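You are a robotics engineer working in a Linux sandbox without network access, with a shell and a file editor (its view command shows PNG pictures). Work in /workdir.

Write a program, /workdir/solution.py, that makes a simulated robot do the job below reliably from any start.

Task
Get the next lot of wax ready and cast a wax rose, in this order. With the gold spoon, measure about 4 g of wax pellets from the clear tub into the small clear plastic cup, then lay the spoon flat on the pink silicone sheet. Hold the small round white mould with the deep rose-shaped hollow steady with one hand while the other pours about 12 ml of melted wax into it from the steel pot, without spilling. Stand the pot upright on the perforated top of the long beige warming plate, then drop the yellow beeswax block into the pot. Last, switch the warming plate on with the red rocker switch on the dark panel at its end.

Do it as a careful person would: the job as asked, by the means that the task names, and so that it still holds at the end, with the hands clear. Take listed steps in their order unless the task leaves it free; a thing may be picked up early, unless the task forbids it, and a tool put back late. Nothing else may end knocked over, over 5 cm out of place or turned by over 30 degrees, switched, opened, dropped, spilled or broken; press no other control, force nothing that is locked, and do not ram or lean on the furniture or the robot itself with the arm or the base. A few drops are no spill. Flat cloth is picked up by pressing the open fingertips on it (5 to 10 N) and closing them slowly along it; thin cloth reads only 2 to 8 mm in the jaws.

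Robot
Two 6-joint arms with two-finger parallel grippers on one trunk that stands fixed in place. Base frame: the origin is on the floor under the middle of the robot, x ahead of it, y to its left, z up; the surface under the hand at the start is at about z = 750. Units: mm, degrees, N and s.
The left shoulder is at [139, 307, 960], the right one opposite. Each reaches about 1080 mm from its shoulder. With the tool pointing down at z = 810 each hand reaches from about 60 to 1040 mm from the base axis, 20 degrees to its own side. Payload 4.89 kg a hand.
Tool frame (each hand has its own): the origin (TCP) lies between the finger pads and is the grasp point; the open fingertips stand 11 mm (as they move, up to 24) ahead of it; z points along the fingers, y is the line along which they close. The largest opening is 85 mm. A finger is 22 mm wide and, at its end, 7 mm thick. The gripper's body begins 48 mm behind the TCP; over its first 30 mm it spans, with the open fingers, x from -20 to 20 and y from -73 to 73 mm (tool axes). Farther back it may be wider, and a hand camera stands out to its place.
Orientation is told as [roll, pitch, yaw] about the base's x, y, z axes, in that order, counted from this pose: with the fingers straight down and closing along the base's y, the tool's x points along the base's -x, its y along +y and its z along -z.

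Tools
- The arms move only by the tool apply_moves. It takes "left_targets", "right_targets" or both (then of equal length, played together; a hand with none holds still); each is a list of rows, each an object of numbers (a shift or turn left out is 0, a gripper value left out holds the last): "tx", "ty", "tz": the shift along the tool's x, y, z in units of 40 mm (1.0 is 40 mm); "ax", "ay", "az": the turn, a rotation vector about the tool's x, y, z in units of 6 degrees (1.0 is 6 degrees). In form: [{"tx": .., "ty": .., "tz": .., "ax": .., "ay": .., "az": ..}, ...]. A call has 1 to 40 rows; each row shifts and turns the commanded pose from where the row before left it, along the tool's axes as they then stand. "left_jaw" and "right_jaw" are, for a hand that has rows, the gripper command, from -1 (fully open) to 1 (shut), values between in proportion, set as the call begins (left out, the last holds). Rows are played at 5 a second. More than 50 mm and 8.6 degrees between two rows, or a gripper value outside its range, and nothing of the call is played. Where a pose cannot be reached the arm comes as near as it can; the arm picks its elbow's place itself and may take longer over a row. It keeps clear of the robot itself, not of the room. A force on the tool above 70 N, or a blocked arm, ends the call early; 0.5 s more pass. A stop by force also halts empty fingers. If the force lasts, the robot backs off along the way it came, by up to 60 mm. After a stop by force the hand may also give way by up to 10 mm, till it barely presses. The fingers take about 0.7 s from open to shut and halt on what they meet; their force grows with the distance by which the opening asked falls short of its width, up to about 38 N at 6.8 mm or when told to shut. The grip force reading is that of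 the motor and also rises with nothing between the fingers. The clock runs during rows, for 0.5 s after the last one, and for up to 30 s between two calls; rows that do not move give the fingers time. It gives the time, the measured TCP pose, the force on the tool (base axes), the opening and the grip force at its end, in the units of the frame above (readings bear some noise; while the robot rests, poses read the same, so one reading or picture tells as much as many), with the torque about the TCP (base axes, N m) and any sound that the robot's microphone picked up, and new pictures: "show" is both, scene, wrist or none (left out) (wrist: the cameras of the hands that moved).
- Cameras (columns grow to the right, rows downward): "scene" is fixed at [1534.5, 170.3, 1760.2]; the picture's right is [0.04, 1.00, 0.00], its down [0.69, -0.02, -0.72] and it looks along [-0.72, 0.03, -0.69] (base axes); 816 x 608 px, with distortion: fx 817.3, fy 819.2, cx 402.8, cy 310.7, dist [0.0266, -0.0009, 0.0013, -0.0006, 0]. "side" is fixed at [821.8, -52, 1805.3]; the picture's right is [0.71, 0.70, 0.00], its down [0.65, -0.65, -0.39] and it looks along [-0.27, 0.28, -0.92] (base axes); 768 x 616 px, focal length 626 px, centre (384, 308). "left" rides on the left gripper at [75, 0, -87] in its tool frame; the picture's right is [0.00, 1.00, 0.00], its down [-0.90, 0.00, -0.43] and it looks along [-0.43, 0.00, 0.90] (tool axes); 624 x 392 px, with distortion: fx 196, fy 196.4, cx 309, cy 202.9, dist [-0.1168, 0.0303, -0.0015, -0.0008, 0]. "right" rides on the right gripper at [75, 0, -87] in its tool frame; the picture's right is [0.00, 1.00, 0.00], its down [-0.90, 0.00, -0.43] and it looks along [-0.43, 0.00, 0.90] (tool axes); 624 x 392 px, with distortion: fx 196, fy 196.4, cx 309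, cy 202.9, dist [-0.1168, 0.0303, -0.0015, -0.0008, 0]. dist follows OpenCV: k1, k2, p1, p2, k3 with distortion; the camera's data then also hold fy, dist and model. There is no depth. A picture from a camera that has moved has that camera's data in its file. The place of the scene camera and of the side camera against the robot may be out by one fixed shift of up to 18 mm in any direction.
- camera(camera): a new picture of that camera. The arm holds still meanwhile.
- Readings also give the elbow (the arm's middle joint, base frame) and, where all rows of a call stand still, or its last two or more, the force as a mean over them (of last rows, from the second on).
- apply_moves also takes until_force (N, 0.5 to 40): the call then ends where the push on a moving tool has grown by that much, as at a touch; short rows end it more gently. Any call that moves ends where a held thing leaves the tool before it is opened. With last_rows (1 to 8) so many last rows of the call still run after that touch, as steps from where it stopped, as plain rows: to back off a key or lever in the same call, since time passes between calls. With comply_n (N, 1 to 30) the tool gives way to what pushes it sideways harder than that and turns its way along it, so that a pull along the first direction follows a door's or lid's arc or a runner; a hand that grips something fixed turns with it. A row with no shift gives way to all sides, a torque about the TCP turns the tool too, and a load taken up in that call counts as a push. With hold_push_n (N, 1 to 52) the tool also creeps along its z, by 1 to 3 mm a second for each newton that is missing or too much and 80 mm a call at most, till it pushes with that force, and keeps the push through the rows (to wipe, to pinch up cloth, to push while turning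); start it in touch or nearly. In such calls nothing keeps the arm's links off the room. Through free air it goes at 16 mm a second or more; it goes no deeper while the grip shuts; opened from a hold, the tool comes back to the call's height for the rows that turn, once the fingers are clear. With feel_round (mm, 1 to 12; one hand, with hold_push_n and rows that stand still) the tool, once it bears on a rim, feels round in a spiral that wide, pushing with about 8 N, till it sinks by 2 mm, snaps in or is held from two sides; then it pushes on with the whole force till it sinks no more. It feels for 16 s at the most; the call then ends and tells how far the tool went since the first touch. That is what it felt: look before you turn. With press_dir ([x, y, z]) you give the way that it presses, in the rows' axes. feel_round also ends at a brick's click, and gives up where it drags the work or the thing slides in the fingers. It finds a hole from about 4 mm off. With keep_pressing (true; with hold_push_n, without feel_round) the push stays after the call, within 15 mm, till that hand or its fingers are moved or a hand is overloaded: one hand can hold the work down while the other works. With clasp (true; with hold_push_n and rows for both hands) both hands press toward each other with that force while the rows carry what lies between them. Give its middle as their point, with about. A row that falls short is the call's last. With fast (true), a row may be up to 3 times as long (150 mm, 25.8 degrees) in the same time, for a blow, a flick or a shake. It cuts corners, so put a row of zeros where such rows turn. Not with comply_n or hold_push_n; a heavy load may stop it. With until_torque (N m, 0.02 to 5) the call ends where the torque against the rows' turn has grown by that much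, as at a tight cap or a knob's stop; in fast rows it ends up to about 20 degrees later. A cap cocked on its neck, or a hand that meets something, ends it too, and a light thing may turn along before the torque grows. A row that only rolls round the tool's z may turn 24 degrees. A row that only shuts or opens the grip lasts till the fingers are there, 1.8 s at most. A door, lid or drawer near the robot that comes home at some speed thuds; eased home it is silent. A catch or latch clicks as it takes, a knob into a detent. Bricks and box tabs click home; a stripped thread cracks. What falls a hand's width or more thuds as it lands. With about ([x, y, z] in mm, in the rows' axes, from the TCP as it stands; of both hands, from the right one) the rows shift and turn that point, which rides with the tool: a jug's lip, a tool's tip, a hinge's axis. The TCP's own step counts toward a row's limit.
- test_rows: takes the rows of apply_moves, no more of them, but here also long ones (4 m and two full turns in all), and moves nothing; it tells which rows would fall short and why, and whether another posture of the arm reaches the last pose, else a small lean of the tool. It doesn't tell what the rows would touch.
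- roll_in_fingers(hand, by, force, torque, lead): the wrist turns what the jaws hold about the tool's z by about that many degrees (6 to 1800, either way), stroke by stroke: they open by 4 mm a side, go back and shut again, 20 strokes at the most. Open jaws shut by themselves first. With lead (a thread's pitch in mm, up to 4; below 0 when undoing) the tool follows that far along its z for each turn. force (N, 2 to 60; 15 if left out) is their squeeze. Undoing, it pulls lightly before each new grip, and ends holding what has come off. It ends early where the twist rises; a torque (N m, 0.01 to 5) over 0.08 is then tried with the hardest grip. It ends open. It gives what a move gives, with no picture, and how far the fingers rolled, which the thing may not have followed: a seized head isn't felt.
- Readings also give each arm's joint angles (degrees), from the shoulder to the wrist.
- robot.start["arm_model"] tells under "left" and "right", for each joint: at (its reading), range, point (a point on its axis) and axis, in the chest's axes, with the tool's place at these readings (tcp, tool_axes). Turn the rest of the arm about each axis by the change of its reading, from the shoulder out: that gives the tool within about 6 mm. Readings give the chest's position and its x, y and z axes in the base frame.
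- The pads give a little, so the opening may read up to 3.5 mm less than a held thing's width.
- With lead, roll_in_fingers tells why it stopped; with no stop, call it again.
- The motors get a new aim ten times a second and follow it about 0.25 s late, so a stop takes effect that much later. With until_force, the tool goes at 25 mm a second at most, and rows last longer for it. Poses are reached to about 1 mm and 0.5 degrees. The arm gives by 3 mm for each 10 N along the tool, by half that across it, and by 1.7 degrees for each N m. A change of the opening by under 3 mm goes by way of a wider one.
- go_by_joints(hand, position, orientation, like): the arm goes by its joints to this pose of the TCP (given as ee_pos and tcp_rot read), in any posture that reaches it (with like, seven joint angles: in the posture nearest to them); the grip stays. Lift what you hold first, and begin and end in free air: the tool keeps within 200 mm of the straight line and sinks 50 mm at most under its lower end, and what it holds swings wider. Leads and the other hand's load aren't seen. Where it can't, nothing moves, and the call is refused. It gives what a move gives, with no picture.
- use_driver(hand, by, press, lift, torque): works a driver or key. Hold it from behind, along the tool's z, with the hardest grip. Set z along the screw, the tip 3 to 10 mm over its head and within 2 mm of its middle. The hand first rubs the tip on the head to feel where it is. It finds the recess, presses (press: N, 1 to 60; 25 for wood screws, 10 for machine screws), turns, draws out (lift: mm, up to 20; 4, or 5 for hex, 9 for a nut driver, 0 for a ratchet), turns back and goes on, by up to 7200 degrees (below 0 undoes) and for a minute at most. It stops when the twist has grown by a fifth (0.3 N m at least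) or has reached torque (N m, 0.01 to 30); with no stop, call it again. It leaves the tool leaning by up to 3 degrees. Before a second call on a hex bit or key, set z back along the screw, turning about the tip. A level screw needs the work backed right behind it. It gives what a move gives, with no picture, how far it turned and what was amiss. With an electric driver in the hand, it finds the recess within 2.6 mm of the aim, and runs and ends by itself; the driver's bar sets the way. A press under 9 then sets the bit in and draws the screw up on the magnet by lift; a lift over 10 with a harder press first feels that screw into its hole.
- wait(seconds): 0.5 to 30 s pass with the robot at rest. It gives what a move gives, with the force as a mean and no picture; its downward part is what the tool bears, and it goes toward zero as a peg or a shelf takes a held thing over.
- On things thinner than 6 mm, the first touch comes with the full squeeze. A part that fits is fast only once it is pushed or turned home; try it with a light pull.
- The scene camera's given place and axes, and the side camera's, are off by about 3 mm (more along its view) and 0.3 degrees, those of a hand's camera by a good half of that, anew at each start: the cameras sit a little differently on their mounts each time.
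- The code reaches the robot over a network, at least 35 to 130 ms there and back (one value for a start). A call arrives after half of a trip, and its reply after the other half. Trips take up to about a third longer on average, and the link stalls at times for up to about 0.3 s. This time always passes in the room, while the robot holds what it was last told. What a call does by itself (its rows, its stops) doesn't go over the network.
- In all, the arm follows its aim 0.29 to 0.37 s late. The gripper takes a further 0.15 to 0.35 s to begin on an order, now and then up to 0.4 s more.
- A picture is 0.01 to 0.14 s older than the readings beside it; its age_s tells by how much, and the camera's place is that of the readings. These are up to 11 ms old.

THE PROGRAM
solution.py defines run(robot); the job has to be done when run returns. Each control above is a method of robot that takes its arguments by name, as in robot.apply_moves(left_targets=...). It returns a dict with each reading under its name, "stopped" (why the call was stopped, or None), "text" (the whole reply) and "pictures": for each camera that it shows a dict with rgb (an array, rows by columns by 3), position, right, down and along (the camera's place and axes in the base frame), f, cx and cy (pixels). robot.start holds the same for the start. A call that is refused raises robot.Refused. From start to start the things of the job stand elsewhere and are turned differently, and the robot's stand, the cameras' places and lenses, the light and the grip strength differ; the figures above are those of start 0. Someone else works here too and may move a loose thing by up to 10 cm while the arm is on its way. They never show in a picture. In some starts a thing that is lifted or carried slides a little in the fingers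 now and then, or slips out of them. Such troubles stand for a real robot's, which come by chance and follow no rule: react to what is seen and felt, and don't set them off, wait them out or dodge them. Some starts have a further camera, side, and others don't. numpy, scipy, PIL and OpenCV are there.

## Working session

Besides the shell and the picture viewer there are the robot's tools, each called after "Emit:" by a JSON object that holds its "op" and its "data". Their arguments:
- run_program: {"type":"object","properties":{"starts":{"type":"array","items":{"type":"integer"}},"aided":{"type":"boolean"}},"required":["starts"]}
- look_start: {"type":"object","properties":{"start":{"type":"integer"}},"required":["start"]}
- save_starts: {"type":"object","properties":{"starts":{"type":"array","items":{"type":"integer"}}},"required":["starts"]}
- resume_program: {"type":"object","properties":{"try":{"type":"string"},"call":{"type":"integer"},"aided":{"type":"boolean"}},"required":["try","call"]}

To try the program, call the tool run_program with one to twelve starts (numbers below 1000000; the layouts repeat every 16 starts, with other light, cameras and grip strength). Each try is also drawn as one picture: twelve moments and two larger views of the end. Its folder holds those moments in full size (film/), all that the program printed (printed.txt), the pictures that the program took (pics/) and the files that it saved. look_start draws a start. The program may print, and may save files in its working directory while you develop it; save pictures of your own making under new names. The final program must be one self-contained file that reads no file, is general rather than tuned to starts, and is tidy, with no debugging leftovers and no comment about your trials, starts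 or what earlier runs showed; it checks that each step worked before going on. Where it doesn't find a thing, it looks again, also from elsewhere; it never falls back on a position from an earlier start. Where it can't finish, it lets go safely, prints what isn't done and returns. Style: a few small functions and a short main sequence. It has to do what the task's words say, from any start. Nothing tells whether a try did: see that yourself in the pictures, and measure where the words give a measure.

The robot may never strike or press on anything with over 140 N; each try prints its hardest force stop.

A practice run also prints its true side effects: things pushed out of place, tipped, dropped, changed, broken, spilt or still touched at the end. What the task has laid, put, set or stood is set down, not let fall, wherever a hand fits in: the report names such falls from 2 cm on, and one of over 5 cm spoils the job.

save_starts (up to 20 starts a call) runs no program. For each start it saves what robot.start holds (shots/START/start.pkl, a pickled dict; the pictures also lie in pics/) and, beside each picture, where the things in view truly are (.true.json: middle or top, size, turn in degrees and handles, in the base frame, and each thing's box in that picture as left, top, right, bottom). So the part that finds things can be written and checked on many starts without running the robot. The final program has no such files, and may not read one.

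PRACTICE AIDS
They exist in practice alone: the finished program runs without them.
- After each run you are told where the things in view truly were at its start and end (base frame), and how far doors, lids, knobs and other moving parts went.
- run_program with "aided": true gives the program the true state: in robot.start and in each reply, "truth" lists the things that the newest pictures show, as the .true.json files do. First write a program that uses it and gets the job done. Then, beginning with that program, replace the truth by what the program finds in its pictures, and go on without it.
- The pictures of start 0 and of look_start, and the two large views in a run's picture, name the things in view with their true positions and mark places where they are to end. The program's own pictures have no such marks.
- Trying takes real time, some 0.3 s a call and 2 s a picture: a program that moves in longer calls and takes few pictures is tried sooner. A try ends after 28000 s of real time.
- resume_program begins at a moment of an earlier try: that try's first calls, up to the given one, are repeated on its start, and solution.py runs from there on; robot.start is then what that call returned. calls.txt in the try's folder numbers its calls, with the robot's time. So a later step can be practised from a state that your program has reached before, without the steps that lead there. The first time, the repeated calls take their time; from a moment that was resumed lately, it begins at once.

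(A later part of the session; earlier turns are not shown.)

View /workdir/runs/023_start205/film.png

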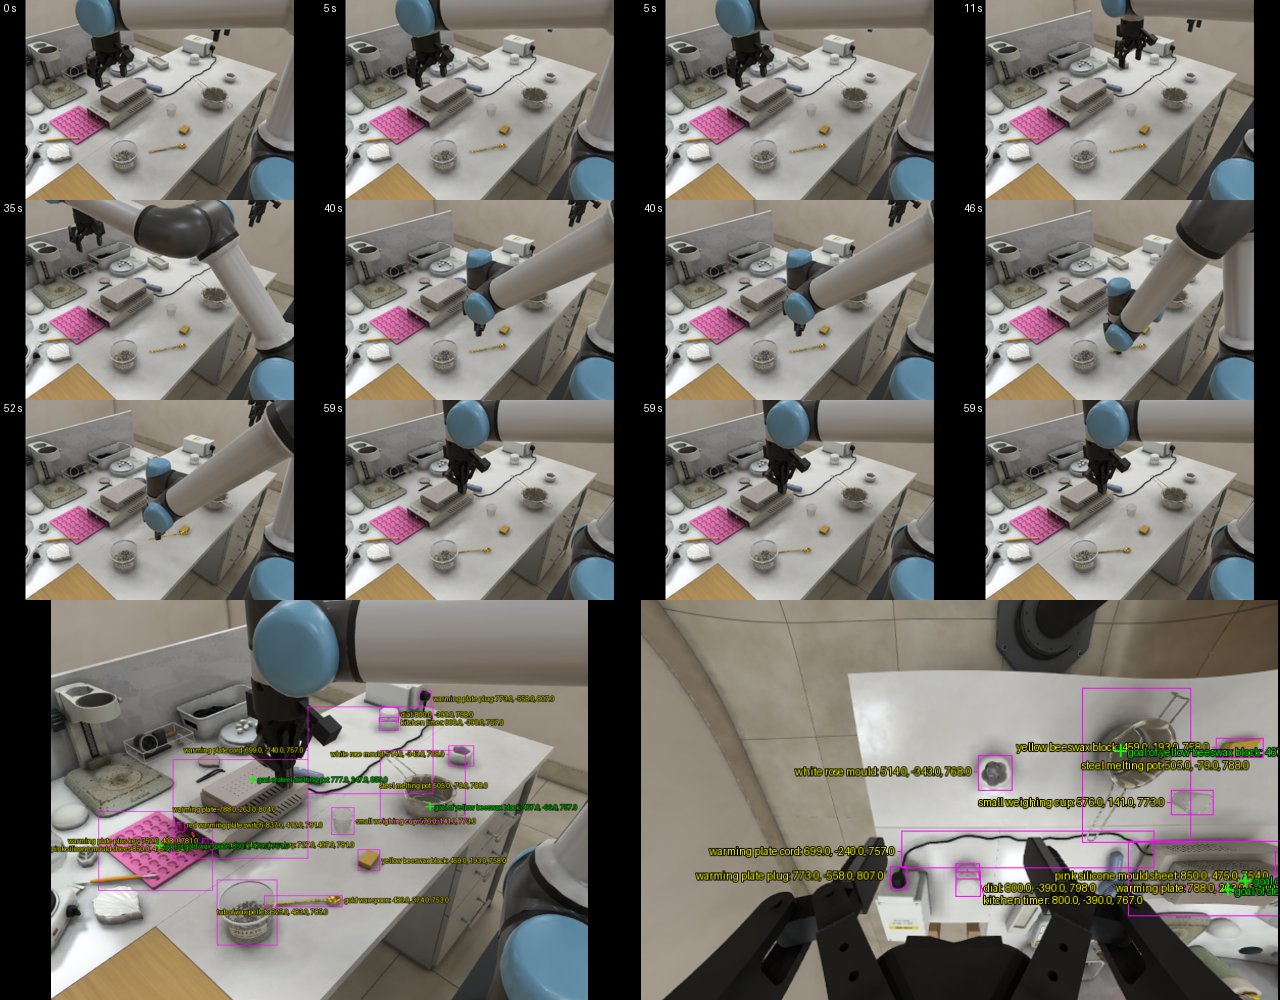

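```bash
cd /workdir; cat src/a_geometry.py src/b_room.py src/c_hand.py
```

```text
"""Measure wax pellets, cast a wax rose and put the pot on the warming plate.

Lengths are in mm, angles in degrees, poses are 4 x 4 matrices in the robot's base frame.
"""
import itertools
from contextlib import suppress

import cv2
import numpy as np
from numpy.linalg import inv, norm
from scipy.spatial.transform import Rotation

TABLE = 750.0
UP = np.array([0.0, 0.0, 1.0])
DOWN = np.diag([-1.0, 1.0, -1.0, 1.0])


class Failed(Exception):
    """A step did not work."""


class NoRoom(Failed):
    """A move was not begun, for want of a clear way."""


# ---------------------------------------------------------------- geometry

def frame(place=(0, 0, 0), heading=0.0, pitch=0.0, roll=0.0):
    pose = np.eye(4)
    pose[:3, :3] = Rotation.from_euler("xyz", [roll, pitch, heading], degrees=True).as_matrix()
    pose[:3, 3] = place
    return pose


def shift(x=0.0, y=0.0, z=0.0):
    return frame((x, y, z))


def tool(place, heading=0.0, lean=0.0):
    """A tool pose, fingers down, with the wrist leaning towards the heading."""
    return frame(place, heading, lean) @ DOWN


def above(pose, height):
    """The place at a height over the table that lies straight above or below a pose."""
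    return np.array([pose[0, 3], pose[1, 3], TABLE + height])


def heading_of(pose):
    return np.degrees(np.arctan2(pose[1, 1], pose[0, 1])) - 90


def swing_between(a, b):
    return (heading_of(b) - heading_of(a) + 180) % 360 - 180


def level(pose, height):
    """A pose set level at a height over the table."""
    return frame(above(pose, height), heading_of(pose))


def apply(pose, points):
    return points @ np.swapaxes(pose[..., :3, :3], -1, -2) + pose[..., None, :3, 3]


def turn_between(a, b):
    return Rotation.from_matrix(a[:3, :3].T @ b[:3, :3]).as_rotvec(degrees=True)


def blend(a, b, share):
    pose = a.copy()
    pose[:3, :3] = a[:3, :3] @ Rotation.from_rotvec(share * turn_between(a, b), degrees=True).as_matrix()
    pose[:3, 3] += share * (b[:3, 3] - a[:3, 3])
    return pose


def distance(a, b):
    return norm(a[:3, 3] - b[:3, 3])


def alike(a, b, within=50):
    return distance(a, b) < within and norm(turn_between(a, b)) < 12


def ring(radius, z, count=90):
    angle = np.linspace(0, 2 * np.pi, count, endpoint=False)
    return np.stack([radius * np.cos(angle), radius * np.sin(angle), z + 0 * angle], -1)


# ---------------------------------------------------------------- reach and clearance
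# Arms, hands and loads are covered by balls (x, y, z, radius).

def balls(points, radius):
    return np.concatenate([points, np.full(points.shape[:-1] + (1,), radius)], -1)


def carried(poses, shape):
    places = apply(poses, shape[:, :3])
    return np.concatenate([places, np.broadcast_to(shape[:, 3:], places.shape[:-1] + (1,))], -1)


HAND = np.array([(0, 0, -75, 34), (0, 0, -105, 39), (0, 0, -140, 39), (0, 0, -175, 41), (0, 0, -210, 42),
                 (0, 0, -255, 43), (-42, 0, -100, 24), (80, 0, -98, 21)]
                + [(0, s * y, z, r) for s in (-1, 1)
                   for y, z, r in [(28, 10, 11), (36, -18, 15), (42, -40, 19), (42, -66, 23)]], float)
KNUCKLES = np.array([(0, -42, -66, 33), (0, 42, -66, 33)], float)
POT = np.concatenate([balls(ring(61, 57, 20), 8), balls(ring(48, 32, 12), 10), balls(ring(38, 12, 12), 12),
                      [(-100, 0, 52, 20), (130, 0, 68, 14), (155, 0, 70, 14), (180, 0, 72, 14)]])
SPOON = np.array([(0, 0, 3, 12), (-40, 0, 0, 5), (-70, 0, 0, 5), (-130, 0, 0, 8)], float)
BLOCK = np.array([(-10, 0, 12, 17), (10, 0, 12, 17)], float)
NOTHING = np.zeros((0, 4))
JOINT_RANGE = np.array([(-170, -95, 20, -66, 12, -175), (170, 112, 164, 273, 168, 175)])


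def posture(side, poses):
    """Solve the arm (side 1 left, -1 right) for tool poses: degrees to spare, and the balls of its four parts."""
    def dot(a, b):
        return (a * b).sum(-1)

    def rod(a, b, radius, count):
        return balls(a[:, None] + np.linspace(0, 1, count)[:, None] * (b - a)[:, None], radius)

    along, camera = poses[:, :3, 2], poses[:, :3, 0]
    wrist = poses[:, :3, 3] - 242 * along
    base = np.broadcast_to([60, 420 * side, 960], wrist.shape)
    x, y, _ = (wrist - base).T
    swing = np.arctan2(y, x) + side * np.arcsin(np.minimum(134 / np.hypot(x, y), 1))
    out = np.stack([np.cos(swing), np.sin(swing), 0 * swing], -1)
    across = side * np.cross(out, UP)
    link = side * np.cross(across, along)
    link /= norm(link, axis=-1, keepdims=True) + 1e-9
    reach = wrist - 100 * link - 134 * across - base
    bend = np.arccos(np.clip((dot(reach, reach) - 425 ** 2 - 392 ** 2) / (2 * 425 * 392), -1, 1))
    lean = np.arctan2(dot(reach, out), reach[:, 2]) - np.arctan2(392 * np.sin(bend), 425 + 392 * np.cos(bend))
    nod = (lean + bend - np.arctan2(dot(link, out), link[:, 2]) + np.pi / 2 + 1.3) % (2 * np.pi) - 1.3
    roll = side * np.arctan2(dot(np.cross(link, camera), along), -dot(link, camera))
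    joints = np.degrees(np.stack([-side * swing, lean, bend, nod, np.arccos(dot(along, across)), np.unwrap(roll)], -1))
    spare = np.minimum(joints - JOINT_RANGE[0], JOINT_RANGE[1] - joints).min()
    elbow = base + 425 * (np.sin(lean)[:, None] * out + np.cos(lean)[:, None] * UP)
    shoulder = base + 138 * across
    parts = [[rod(wrist, wrist - 115 * link, 46, 3), rod(wrist - 100 * link, base + reach + 15 * across, 50, 3)],
             [rod(1.06 * (base + reach) - 0.06 * elbow, elbow, 58, 8)],
             [rod(elbow, elbow + 150 * across, 65, 3), rod(elbow + 138 * across, shoulder, 64, 7)],
             [rod(shoulder, shoulder - 30 * UP, 95, 2), rod(base, base - 120 * UP, 75, 2)]]
    return min(spare, np.hypot(x, y).min() / 4 - 45), [np.concatenate(part, 1) for part in parts]


def ball_gap(a, b):
    gaps = norm(a[..., :, None, :3] - b[..., None, :, :3], axis=-1) - a[..., :, None, 3] - b[..., None, :, 3]
    return gaps.min(initial=1e3)


def block_gap(shape, blocks):
    """Gap between balls and upright rounded blocks (x, y, half x, half y, rounding, top)."""
    shape = shape.reshape(-1, 1, 4)
    aside = np.maximum(norm(np.maximum(abs(shape[..., :2] - blocks[:, :2]) - blocks[:, 2:4], 0), axis=-1) - blocks[:, 4], 0)
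    return (np.hypot(aside, np.maximum(shape[..., 2] - blocks[:, 5], 0)) - shape[..., 3]).min()


def obstacles(things, without=()):
    """The robot's stand, the things seen, and the cluttered bench beside and behind the warming plate."""
    blocks = [(50, 0, 125, 545, 0, 800), (-20, 0, 0, 0, 30, 2000)]
    for name, pose in things.items():
        for x, y, half_x, half_y, rounding, top in BULK.get(name, ()) if name not in without else ():
            blocks.append((*(pose @ (x, y, 0, 1))[:2], half_x, half_y, rounding, pose[2, 3] + top))
    return np.array(blocks, float)


BULK = {"tub": [(0, 0, 0, 0, 53, 70)], "cup": [(0, 0, 0, 0, 27, 45)], "mould": [(0, 0, 0, 0, 35, 36)],
        "block": [(0, 0, 0, 0, 27, 16)], "spoon": [(0, 0, 0, 0, 30, 0)],
        "pot": [(0, 0, 0, 0, 72, 62), (-95, 0, 0, 0, 22, 62), (115, 0, 0, 0, 25, 72), (170, 0, 0, 0, 25, 76)],
        "plate": [(0, 0, 50, 94, 0, 0), (11, 16, 82, 146, 0, -44), (250, -400, 290, 300, 0, -60),
                  (100, -870, 120, 120, 0, 20), (420, 200, 160, 170, 0, 200), (215, 420, 0, 0, 65, 100),
                  (40, 520, 0, 0, 90, -30), (-36, 374, 0, 0, 55, -84)]}


def body(side, poses, load=NOTHING):
    return np.concatenate([carried(poses, np.concatenate([HAND, load])), *posture(side, poses)[1]], 1)


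def clearance(side, poses, blocks, load=NOTHING, other=NOTHING):
    """The least room in mm along tool poses; a degree of joint travel counts as 2 mm."""
    poses = np.array(poses)
    spare, (wrist, forearm, upper_arm, shoulder) = posture(side, poses)
    if spare < 0:
        return 2 * spare - 50
    hand = carried(poses, np.concatenate([HAND, load]))
    links = np.concatenate([wrist, forearm, upper_arm], 1)
    return min(2 * spare, block_gap(hand, blocks), block_gap(links, blocks), (links[..., 2] - links[..., 3]).min() - TABLE,
               ball_gap(hand, other), ball_gap(links, other) - 10, ball_gap(hand, forearm) + 12,
               ball_gap(carried(poses, KNUCKLES), forearm), ball_gap(hand, upper_arm), ball_gap(hand, shoulder),
               ball_gap(wrist, upper_arm) - 18)


def route_poses(start, goal, turn, heights, bulge):
    """Straight up, across between two heights while turning about the vertical, and straight down."""
    end = frame(heading=-turn) @ goal
    way = [start]
    for share in np.linspace(0, 1, 3 + int(abs(turn) / 15 + distance(start, goal) / 40)):
        pose = frame(heading=share * turn) @ blend(start, end, share)
        place = start[:2, 3] + share * (goal[:2, 3] - start[:2, 3]) + np.sin(np.pi * share) * np.array(bulge)
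        pose[:3, 3] = (*place, np.interp(share, (0, 1), heights))
        way.append(pose)
    return np.array(way + [goal])


def best_route(side, start, goal, blocks, grip, load, other):
    """The roomiest low and short way for a load (grip: the tool in the load's frame), as (room, poses)."""
    swing = swing_between(start, goal)
    ends = np.array([start[2, 3], goal[2, 3]])
    routes = [((abs(extra) + norm(bulge) + abs(heights - ends).sum()) / 40 + rise / 12, swing + extra, heights + rise, bulge)
              for extra in (0, np.copysign(360, -swing)) for heights in (ends, np.full(2, ends.max()))
              for rise in (0, 30, 70, 130, 220) for bulge in ((0, 0), (120, 0), (-120, 0), (0, 150), (0, -150))]
    best_merit, best = -np.inf, (-100, None)
    for detour, *route in sorted(routes, key=lambda route: route[0]):
        if 30 - detour <= best_merit:
            break
        way = route_poses(start, goal, *route)
        if posture(side, way @ grip)[0] > -3:
            room = min(clearance(side, way[1:-1] @ grip, blocks, carried(inv(grip), load), other), 30)
            if room - detour + 100 * min(room - 5, 0) > best_merit:
                best_merit, best = room - detour + 100 * min(room - 5, 0), (room, way[1:])
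    return best

# ---------------------------------------------------------------- the hands

# The pot's two handle wires are taken so deep that the fingertips curl round under them; that tips it a little into its seat.
POT_GRIP, POT_SEAT = tool((71, 0, 39), 0, 22), tool((73, 0, 36.5), 0, 16.5)

# For each thing that is carried: the tool's pose in the thing's frame, its balls, and the longest row in mm.
LOADS = {None: (np.eye(4), NOTHING, 45), "spoon": (tool((-103, 0, 17), 180), SPOON, 20),
         "pot": (POT_GRIP, POT, 20), "block": (tool((0, 0, 27)), BLOCK, 30)}


class Hand:
    """An arm with its gripper and camera. While it holds a thing, poses are those of that thing."""

    def __init__(self, robot, name, side, things):
        self.robot, self.name, self.side, self.things = robot, name, side, things
        self.other, self.reply, self.clicks, self.missed = None, robot.start, 0, []
        self.aim = self.tool()
        self.carry(None)

    def carry(self, name):
        self.held, self.held_width = name, self.width()
        self.grip, self.load, self.stride = LOADS[name]
        self.things.pop(name, None)

    def width(self):
        return self.reply[self.name + "_gripper_width"]

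    def tool(self):
        roll, pitch, yaw = self.reply[self.name + "_tcp_rot"]
        return frame(self.reply[self.name + "_ee_pos"], yaw, pitch, roll) @ DOWN

    def pose(self):
        return self.aim @ inv(self.grip)

    def body(self, pose=None):
        aim = self.aim if pose is None else pose @ self.grip
        return body(self.side, aim[None], carried(inv(self.grip), self.load))[0]

    def rows(self, way, step, turn):
        stages = [self.pose()]
        for pose in way:
            start, angle = stages[-1], norm(turn_between(stages[-1], pose))
            sweep = distance(start, pose) + np.radians(angle) * norm(self.grip[:3, 3])
            count = int(max(distance(start, pose) / step, angle / turn, sweep / 48)) + 1
            stages += [blend(start, pose, (k + 1) / count) for k in range(count)]
        tools = [stage @ self.grip for stage in stages]
        return [dict(zip(("tx", "ty", "tz", "ax", "ay", "az"),
                         map(float, [*(inv(a) @ b)[:3, 3] / 40, *turn_between(a, b) / 6]))) for a, b in zip(tools, tools[1:])]

    def move(self, *way, step=None, turn=8, rest=0, opening=None, **options):
        """Pass through poses and rest for some rows. True if the touch asked for with until_force ended the move."""
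        rows = self.rows(way, step or self.stride, turn) + [{"tx": 0.0}] * rest
        if opening is not None:
            options[self.name + "_jaw"] = 1 - 2 * opening / 85
        for first in range(0, len(rows), 40):
            self.reply = self.robot.apply_moves(**{self.name + "_targets": rows[first:first + 40]}, **options)
            self.clicks += "click" in self.reply["text"]
            stopped = self.reply["stopped"]
            if stopped:
                break
        goal, reached = way[-1] @ self.grip if way else self.aim, self.tool()
        astray = distance(goal, reached) > 8 or norm(turn_between(goal, reached)) > 4
        self.aim = reached if stopped or astray else blend(goal, reached, 0.2 if way else 0)
        if self.held and (self.width() < self.held_width / 2 or "left the tool" in (stopped or "")):
            name, self.things[self.held] = self.held, level(self.pose(), 0)
            self.carry(None)
            raise Failed(f"the {name} slipped out of the {self.name} hand")
        touched = "until_force" in options and "asked" in (stopped or "")
        if (stopped or astray) and not touched:
            self.missed.append(reached)
            raise Failed(f"the {self.name} hand did not get there ({stopped or 'out of reach'})")
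        return touched

    def look(self):
        self.move(rest=1, show="wrist")
        return self.reply["pictures"][self.name]

    def room(self, way, without=()):
        return clearance(self.side, np.array(way) @ self.grip, obstacles(self.things, without),
                         carried(inv(self.grip), self.load), self.other.body())

    def route(self, goal, other_at=None):
        return best_route(self.side, self.pose(), goal, obstacles(self.things), self.grip, self.load, self.other.body(other_at))

    def travel(self, goal, **options):
        room, way = self.route(goal)
        if room < 0:
            raise NoRoom(f"the {self.name} hand has no clear way")
        self.move(*way, **options)

    def mishaps(self, way):
        """How often the hand has been stopped, or has looked in vain, at poses like these."""
        return sum(any(alike(miss, pose @ self.grip) for pose in way) for miss in self.missed)

    def choose(self, ways, without=()):
        """The best of some (handicap, poses) ways: roomy, with little turning, and unlike those that went wrong."""
        def merit(handicap, way):
            return min(self.room(way, without), 30) - handicap - 40 * self.mishaps(way) - abs(swing_between(self.pose(), way[0])) / 30

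        for _, way in sorted(ways, key=lambda way: -merit(*way))[:12]:
            if self.room(way, without) >= 0 and self.route(way[0])[0] >= 0:
                return np.array(way)
        raise NoRoom(f"the {self.name} hand has no room to work")

    def park(self):
        rest = tool((480, 420 * self.side, TABLE + 330))
        if distance(rest, self.aim) > 20:
            self.travel(rest)
```

```bash
cd /workdir; cat src/f_steps.py
```

```text
# ---------------------------------------------------------------- looking, taking and setting down

HEADINGS = range(0, 360, 15)


def lookout(x, y, heading=0.0, height=330):
    """The upright tool pose whose camera is straight above a place."""
    return tool((x, y, TABLE + height), heading) @ shift(-75)


def survey(job):
    """Look the bench over from above; what is not found so is sought from closer by."""
    pictures = []
    for hand, x, y in [(job.right, 450, -50), (job.right, 450, -280), (job.left, 450, 480), (job.left, 450, 230), (job.left, 780, 340)]:
        hand.travel(lookout(x, y))
        pictures.append(hand.look())
    for name in ("plate", "sheet", "tub", "pot", "mould", "block", "spoon", "cup"):
        pose = find(name, pictures, job.things)
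        if pose is not None:
            job.things[name] = pose
        else:
            hand = job.right if name in ("pot", "mould") else job.left
            hand.other.park()
            locate(hand, name)


def search(hand, name):
    """Pictures from where the hand is, then from around a thing's last place, then from all over the bench."""
    yield hand.look()
    places = [(x, y) for y in (340, 520, 160, -20, -200, -360)[::hand.side] for x in (560, 400, 760)]
    if name in hand.things:
        last = hand.things[name][:2, 3]
        places = [*(last + np.roll([(0, 0), (0, 110), (110, 0), (0, -110), (-110, 0)], len(hand.missed), 0)), *places]
    for x, y in places:
        try:
            hand.travel(hand.choose([(0, [lookout(x, y, heading, 260) @ inv(hand.grip)]) for heading in HEADINGS])[0])
        except NoRoom:
            continue
        yield hand.look()


def locate(hand, name):
    for picture in search(hand, name):
        pose = find_close(name, picture, hand.things)
        if pose is not None:
            hand.things[name] = pose
            return
    raise Failed(f"the {name} was not found")


def approach(hand, name, ways, **options):
    """Go to the start of the best of some ways laid out in a thing's frame, till a look finds the thing unmoved."""
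    for tries in range(6):
        expected = hand.things[name]
        planned = hand.choose([(handicap, expected @ way) for handicap, way in ways], (name,))
        hand.travel(planned[0], **options)
        locate(hand, name)
        way = hand.things[name] @ inv(expected) @ planned
        if alike(way[0], planned[0], 15) and not alike(way[0], hand.pose(), 15):
            hand.missed.append(planned[0] @ hand.grip)
            if tries > 1:
                hand.travel(way[0])
        if alike(way[0], hand.pose(), 15):
            return way
    raise Failed(f"the {name} does not stay put")


def pick_up(hand, name, variants, hover, opening, widths, lift):
    """Grip a thing and lift it. The variants are (handicap, turn, lean) for the grips that will do."""
    if hand.held == name:
        return
    hand.other.park()
    grip = LOADS[name][0]
    grips = [(handicap, frame(grip[:3, 3], turn, lean) @ shift(*-grip[:3, 3]) @ grip) for handicap, turn, lean in variants]
    way = approach(hand, name, [(handicap, [pose @ shift(z=-hover), pose @ shift(z=-25), pose]) for handicap, pose in grips],
                   opening=opening)
    hand.move(*way[:2], step=20)
    if name == "spoon":
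        hand.move(way[2] @ shift(z=-7), step=10)
        hand.move(way[2] @ shift(z=5), step=1.5, until_force=2)
    elif hand.move(way[2], step=10, until_force=4):
        raise Failed(f"the {hand.name} hand met something on its way to the {name}")
    hand.move(rest=6, opening=0)
    if not widths[0] < hand.width() < widths[1]:
        raise Failed(f"the {hand.name} hand missed the {name}")
    hand.carry(name)
    hand.move(shift(z=lift) @ hand.pose(), step=10)


def set_down(hand, pose):
    """Lower what is held till it touches, let go and draw back."""
    if not (hand.move(shift(z=12) @ pose, step=5, until_force=4) or hand.move(shift(z=-20) @ pose, step=1.5, until_force=2.5)):
        raise Failed(f"the {hand.held} touched nothing")
    let_go(hand, pose)


def let_go(hand, pose):
    hand.things[hand.held] = level(hand.pose(), pose[2, 3] - TABLE)
    hand.carry(None)
    hand.move(rest=5, opening=hand.width() + 16)
    hand.move(hand.aim @ shift(z=-80), step=15)


def put_aside(hand):
    """Set what is held down on the nearest free place of the table."""
    start, far_edge, height = hand.pose(), hand.things["plate"][0, 3] - 160, TABLE + LEVELS.get(hand.held, 0)
    below = np.clip(start[:2, 3], (far_edge - 220, -300), (far_edge, 540))
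    spots = [below, *itertools.product(far_edge - np.array([0, 60, 120, 180]), range(-300, 550, 60))]
    places = [frame((x, y, height), heading_of(start) + turn) for x, y in spots for turn in (0, -60, 60)]
    hover = shift(z=np.clip(start[2, 3] - height, 12, 45))
    way = hand.choose([(distance(place, start) / 20, [hover @ place, place]) for place in places])
    hand.travel(way[0], turn=5)
    set_down(hand, way[1])


def withdraw(hand):
    """Come clear of the work: an empty hand opens and draws back, a load is raised and set level."""
    pose = hand.pose()
    at_work = pose[2, 3] < TABLE + 70 or hand.room([pose]) < min(hand.room([pose], BULK), 5)
    if hand.held == "pot":
        hand.move(level(pose, pose[2, 3] - TABLE + 30 * at_work), step=10, turn=3)
    elif hand.held:
        hand.move(shift(z=80 * at_work) @ pose, level(pose, pose[2, 3] - TABLE + 80 * at_work), step=10, turn=4)
    elif at_work:
        hand.move(rest=5, opening=min(hand.width() + 20, 85))
        hand.move(pose @ shift(z=-30), shift(z=45) @ pose @ shift(z=-65), step=15)


def ease_off(hand):
    """Step out of a pose so cramped that no way leads on from it."""
    for _ in range(4):
        if hand.room([hand.pose()]) < 3:
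            steps = [frame(hand.pose()[:3, 3] + (x, y, z), turn) @ shift(*-hand.pose()[:3, 3]) @ hand.pose()
                     for z, x, y, turn in itertools.product((25, 0), (0, -25, 25), (0, -25, 25), (0, -10, 10))]
            hand.move(max(steps, key=lambda pose: hand.room([pose])), step=15, turn=5)


# ---------------------------------------------------------------- the pellets

def bowl_path(heading, stages):
    """Spoon poses over a vessel from (distance past its middle, height, nose-down pitch)."""
    return frame(heading=heading) @ np.array([frame((ahead, 0, height), pitch=pitch) for ahead, height, pitch in stages])


SCOOP = [(42, 110, 0), (-5, 100, 40), (-5, 80, 55), (-5, 40, 55), (8, 19, 55), (20, 18, 41), (22, 30, 34), (22, 45, 25),
         (22, 65, 10), (22, 88, 0)]
TIP_IN = [(42, 95, 0), (-3, 80, 0), (-3, 58, 0), (-3, 50, 25), (-3, 45, 45), (-3, 42, 70), (-3, 70, 55)]


def take_spoon(hand):
    pick_up(hand, "spoon", [(2 * abs(turn), turn, 0) for turn in (0, -7, 7, -12, 12)], 100, 22, (2.5, 9), 70)
    return spoonful(hand)


def scoop(hand, at_most):
    """Take a spoonful from the tub and tip back what is too much; gives its grams."""
    way = approach(hand, "tub", [(0, bowl_path(heading, SCOOP)) for heading in HEADINGS])
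    spoonful(hand)
    hand.move(*way[1:4], step=15)
    hand.move(*way[4:8], step=6, turn=3)
    hand.move(*way[8:], step=10, turn=4)
    grams = spoonful(hand)
    for pitch in range(28, 70, 4):
        if grams <= at_most:
            break
        hand.move(way[-1] @ frame((-22, 0, -18), pitch=20), way[-1] @ frame((-22, 0, -26), pitch=pitch), step=10, turn=4, rest=2)
        hand.move(way[-1] @ frame((-22, 0, -18), pitch=20), way[-1], step=10, turn=4)
        grams = spoonful(hand)
    return grams


def tip_into_cup(job):
    """Empty the spoon into the cup and count what went in."""
    hand = job.left
    way = approach(hand, "cup", [(0, bowl_path(heading, TIP_IN)) for heading in HEADINGS])
    grams = spoonful(hand)
    hand.move(*way[1:3], step=12)
    hand.move(*way[3:6], step=10, turn=4, rest=3)
    job.grams += grams
    hand.move(way[6], way[0], step=15)
    job.grams -= spoonful(hand)


def measure_pellets(job):
    take_spoon(job.left)
    for _ in range(12):
        if job.grams > 3.65:
            locate(job.left, "cup")
            print(f"{job.grams:.1f} g of pellets are in the cup")
            return
        if scoop(job.left, 4.35 - job.grams) > 0.05:
            tip_into_cup(job)
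    raise Failed("the spoon takes up too little")


def lay_spoon(job):
    hand = job.left
    take_spoon(hand)
    ways = [(abs(turn) / 2, [frame((0, 0, height), end + turn) @ shift(60) for height in (110, 40)])
            for end in (0, 180) for turn in (0, -15, 15, -30, 30)]
    way = approach(hand, "sheet", ways)
    spoonful(hand)
    hand.move(*way, step=15)
    set_down(hand, shift(z=-33) @ way[1])
    locate(hand, "spoon")
    if distance(job.things["spoon"] @ shift(-60), job.things["sheet"]) > 40:
        raise Failed("the spoon does not lie in the middle of the sheet")


# ---------------------------------------------------------------- the casting

def pouring(mould, azimuth, spout, tilt, back=0.0):
    """The pot tilted over one spout (1 or -1), whose lip points along the azimuth at the mould's middle."""
    height = np.interp(tilt, (0, 25, 42, 60), (106, 88, 65, 57))
    return frame(above(mould, height), azimuth) @ shift(-back) @ frame(heading=-90 * spout, roll=-spout * tilt) @ shift(0, -63 * spout, -61)


def pour_path(mould, azimuth, spout, tilt):
    return np.array([pouring(mould, azimuth, spout, *stage) for stage in ((0, 70), (25, 45), (42, 0), (tilt, 0))])


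def hold_path(mould, azimuth):
    hold = tool(above(mould, 23), azimuth, 62) @ shift(z=-5)
    return np.array([shift(z=45) @ hold @ shift(z=-65), shift(z=3) @ hold @ shift(z=-55), hold])


def casting_plans(pourer, grip):
    """Ways to cast, as (room, azimuth, spout, azimuth of the holding hand); first the roomiest, with the pot over the table."""
    things, side = pourer.things, pourer.side
    blocks, load, plans = obstacles(things, ("mould", "pot")), carried(inv(grip), POT), []
    for spout, azimuth in itertools.product((1, -1), range(0, 360, 10)):
        way = pour_path(things["mould"], azimuth, spout, 58)
        tools, overhang = way @ grip, max(things["plate"][0, 3] - 410 - way[0, 0, 3], 0)
        room = clearance(side, tools, blocks, load)
        for aside in (-15, 0, 15, 30, 45, 60) if room > 0 else ():
            hold = hold_path(things["mould"], azimuth + spout * aside)
            least = min(room, clearance(-side, hold, blocks, other=body(side, tools).reshape(-1, 4)),
                        ball_gap(carried(hold[-1], HAND), carried(tools, load).reshape(-1, 4)) + 15)
            plans.append((least / (1 + overhang / 50), azimuth, spout, azimuth + spout * aside))
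    return sorted((plan for plan in plans if plan[0] > 0), reverse=True)


def plan_casting(pourer):
    """The best way to cast that both hands can get to; if there is none, the pot is put down for the other hand."""
    mould, holder = pourer.things["mould"], pourer.other
    for _, azimuth, spout, hold_azimuth in casting_plans(pourer, pourer.grip)[:40]:
        pour, hold = pour_path(mould, azimuth, spout, 58), hold_path(mould, hold_azimuth)
        if not pourer.mishaps(pour) + holder.mishaps(hold) and pourer.route(pour[0])[0] >= 0 and holder.route(hold[0], pour[0])[0] >= 3:
            return azimuth, spout, hold_azimuth
    put_aside(pourer)
    raise NoRoom(f"the {pourer.name} hand has no room to pour")


def choose_pourer(job):
    """The hand that has the pot; else the right one, unless it is short of room and the left has more."""
    def room(hand):
        plans, grip = casting_plans(hand, POT_SEAT) or [(-100,)], job.things["pot"] @ POT_GRIP
        return min(plans[0][0], clearance(hand.side, [grip @ shift(z=-90), grip], obstacles(job.things, ("pot",))), 12)

    return job.holding("pot") or max((job.right, job.left), key=room)


def take_pot(hand):
    """Have the pot level and well in hand; if it has slid, set it down and grip it anew."""
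    for _ in range(3):
        pick_up(hand, "pot", [(3 * abs(turn), turn, 0) for turn in (0, -6, 6)], 90, 56, (29, 40), 45)
        grip = pot_in_hand(hand)
        if grip is not None:
            hand.grip = grip
        seated = rim_gap(grip, POT_SEAT) < 25
        hand.move(level(hand.pose(), max(hand.pose()[2, 3] - TABLE, 45 if seated else 12)), step=10, turn=3)
        if seated:
            return
        hand.other.park()
        put_aside(hand)
    raise Failed("the pot keeps sliding in the fingers")


def check_pot(hand):
    if rim_gap(pot_in_hand(hand), hand.grip) > 7:
        raise Failed("the pot slid in the fingers")


def hold_mould(holder, pourer):
    """Bring the pot beside the mould and close the free hand round it; gives the pour's azimuth and spout."""
    for _ in range(4):
        holder.park()
        expected = holder.things["mould"]
        azimuth, spout, hold_azimuth = plan_casting(pourer)
        pourer.travel(pouring(expected, azimuth, spout, 0, 70), turn=5)
        holder.travel(hold_path(expected, hold_azimuth)[0], opening=85)
        locate(holder, "mould")
        way = hold_path(holder.things["mould"], hold_azimuth)
        if distance(way[0], holder.pose()) < 15:
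            holder.move(way[1], step=15)
            if holder.move(way[2], step=10, until_force=4):
                raise Failed(f"the {holder.name} hand met something on its way to the mould")
            holder.move(rest=7, opening=60)
            if holder.width() < 61.5:
                raise Failed(f"the {holder.name} hand missed the mould")
            return azimuth, spout
    raise Failed("the mould does not stay put")


def pour_once(hand, azimuth, spout, tilt):
    """Tilt the pot over the mould till the wax all but runs, dip it briefly to the given tilt, and right it again."""
    mould = hand.things["mould"]
    upright, leaning, over, dipped = pour_path(mould, azimuth, spout, tilt)
    brink = pouring(mould, azimuth, spout, tilt - 6)
    for stages in ([upright], [leaning, over]):
        hand.move(*stages, step=12, turn=3)
        check_pot(hand)
    hand.move(brink, turn=1.5, rest=7)
    hand.move(dipped, dipped, brink, over, turn=2.2, rest=4)
    hand.move(leaning, upright, step=12, turn=3)


def cast_rose(job):
    """Pour in dips of a few ml, each set by what the last one gave, till the mould holds enough."""
    pourer = choose_pourer(job)
    holder = pourer.other
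    take_pot(pourer)
    azimuth, spout = hold_mould(holder, pourer)
    volume = wax_cast(holder)
    tilt = 52 + volume / 5
    while volume < 11:
        if tilt > 60:
            raise Failed("too little wax runs from the pot")
        pour_once(pourer, azimuth, spout, tilt)
        before, volume = volume, wax_cast(holder)
        tilt += np.clip((min(12 - volume, 3.5) - 0.7 * (volume - before)) / 1.5, -0.4, 1.2)
    print(f"{volume:.1f} ml of wax are in the mould")
    withdraw(holder)


# ---------------------------------------------------------------- the warming plate

def stand_pot(job):
    """Stand the pot in the middle of the plate, its handle clear of the block and of the switch."""
    hand = job.holding("pot") or job.left
    hand.other.park()
    take_pot(hand)
    places = [job.things["plate"] @ frame((0, 0, 30), heading) for heading in range(-180, 16, 15)]
    way = hand.choose([(max(240 - distance(place @ shift(190), job.things["block"]), 0), [place, place @ shift(23, 0, 47)])
                       for place in places], ("plate",))
    hand.travel(way[0], turn=5)
    check_pot(hand)
    set_down(hand, shift(z=-30) @ way[0])
    locate(hand, "pot")
    if distance(job.things["pot"], job.things["plate"]) > 20:
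        raise Failed("the pot does not stand in the middle of the plate")


def take_block(job):
    """Pick the block up with whichever hand has room for it; gives that hand."""
    for hand in (job.holding("block") or job.left, job.right):
        with suppress(NoRoom):
            pick_up(hand, "block", [(abs(lean), turn, lean) for turn in (0, 180) for lean in (0, -10, 10, -20, 20)], 90, 50, (24, 35), 45)
            return hand
    raise NoRoom("neither hand has room at the block")


def drop_block(job):
    hand = take_block(job)
    way = approach(hand, "pot", [(0, [frame(heading=heading) @ shift(*place) for place in ((50, 0, 110), (0, 0, 85), (0, 0, 20))])
                                 for heading in HEADINGS])
    hand.move(*way[1:], step=15)
    let_go(hand, shift(z=-17) @ way[2])
    hand.move(way[0] @ LOADS["block"][0])
    locate(hand, "block")


def switch_on(job):
    hand = job.left
    job.right.park()
    job.things["switch"] = job.things["plate"] @ shift(60, 169, -73)
    press = tool((0, 0, 0), 90, 45) @ shift(-11, 0, -24)
    way = approach(hand, "switch", [(0, [shift(0, y, z) @ press for y, z in ((50, 25), (15, 0), (-10, 0))])], opening=50)
    clicks = hand.clicks
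    hand.move(way[1], step=15, rest=3, opening=0)
    hand.move(way[2], step=1.5, until_force=8)
    hand.move(way[1], way[0], step=15)
    if hand.clicks == clicks:
        raise Failed("the switch did not click")


# ---------------------------------------------------------------- the job

STEPS = [(survey, "find the things"), (measure_pellets, "measure 4 g of pellets into the cup"),
         (lay_spoon, "lay the spoon on the sheet"), (cast_rose, "pour 12 ml of wax into the mould"),
         (stand_pot, "stand the pot on the plate"), (drop_block, "drop the block into the pot"),
         (switch_on, "switch the plate on")]


class Job:
    """The hands, the things seen, and how far the work has come."""

    def __init__(self, robot):
        self.robot, self.things, self.grams = robot, {}, 0.0
        self.left, self.right = Hand(robot, "left", 1, self.things), Hand(robot, "right", -1, self.things)
        self.left.other, self.right.other = self.right, self.left

    def holding(self, name):
        return next((hand for hand in (self.left, self.right) if hand.held == name), None)

    def works(self, action, subject):
        try:
            action(subject)
            return True
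        except (Failed, self.robot.Refused) as trouble:
            print(f"{action.__name__}: {trouble}")
            return False

    def attempt(self, step):
        for _ in range(5):
            if self.works(step, self):
                return True
            for action, hand in itertools.product((withdraw, ease_off), (self.right, self.left)):
                self.works(action, hand)
        return False

    def clear_hands(self):
        for hand in sorted((self.left, self.right), key=lambda hand: bool(hand.held)):
            if not hand.held or self.works(put_aside, hand):
                self.works(Hand.park, hand)


def run(robot):
    job, to_do = Job(robot), list(STEPS)
    while to_do and job.attempt(to_do[0][0]):
        to_do.pop(0)
    job.clear_hands()
    if to_do:
        print("Not done:", "; ".join(words for _, words in to_do))
```

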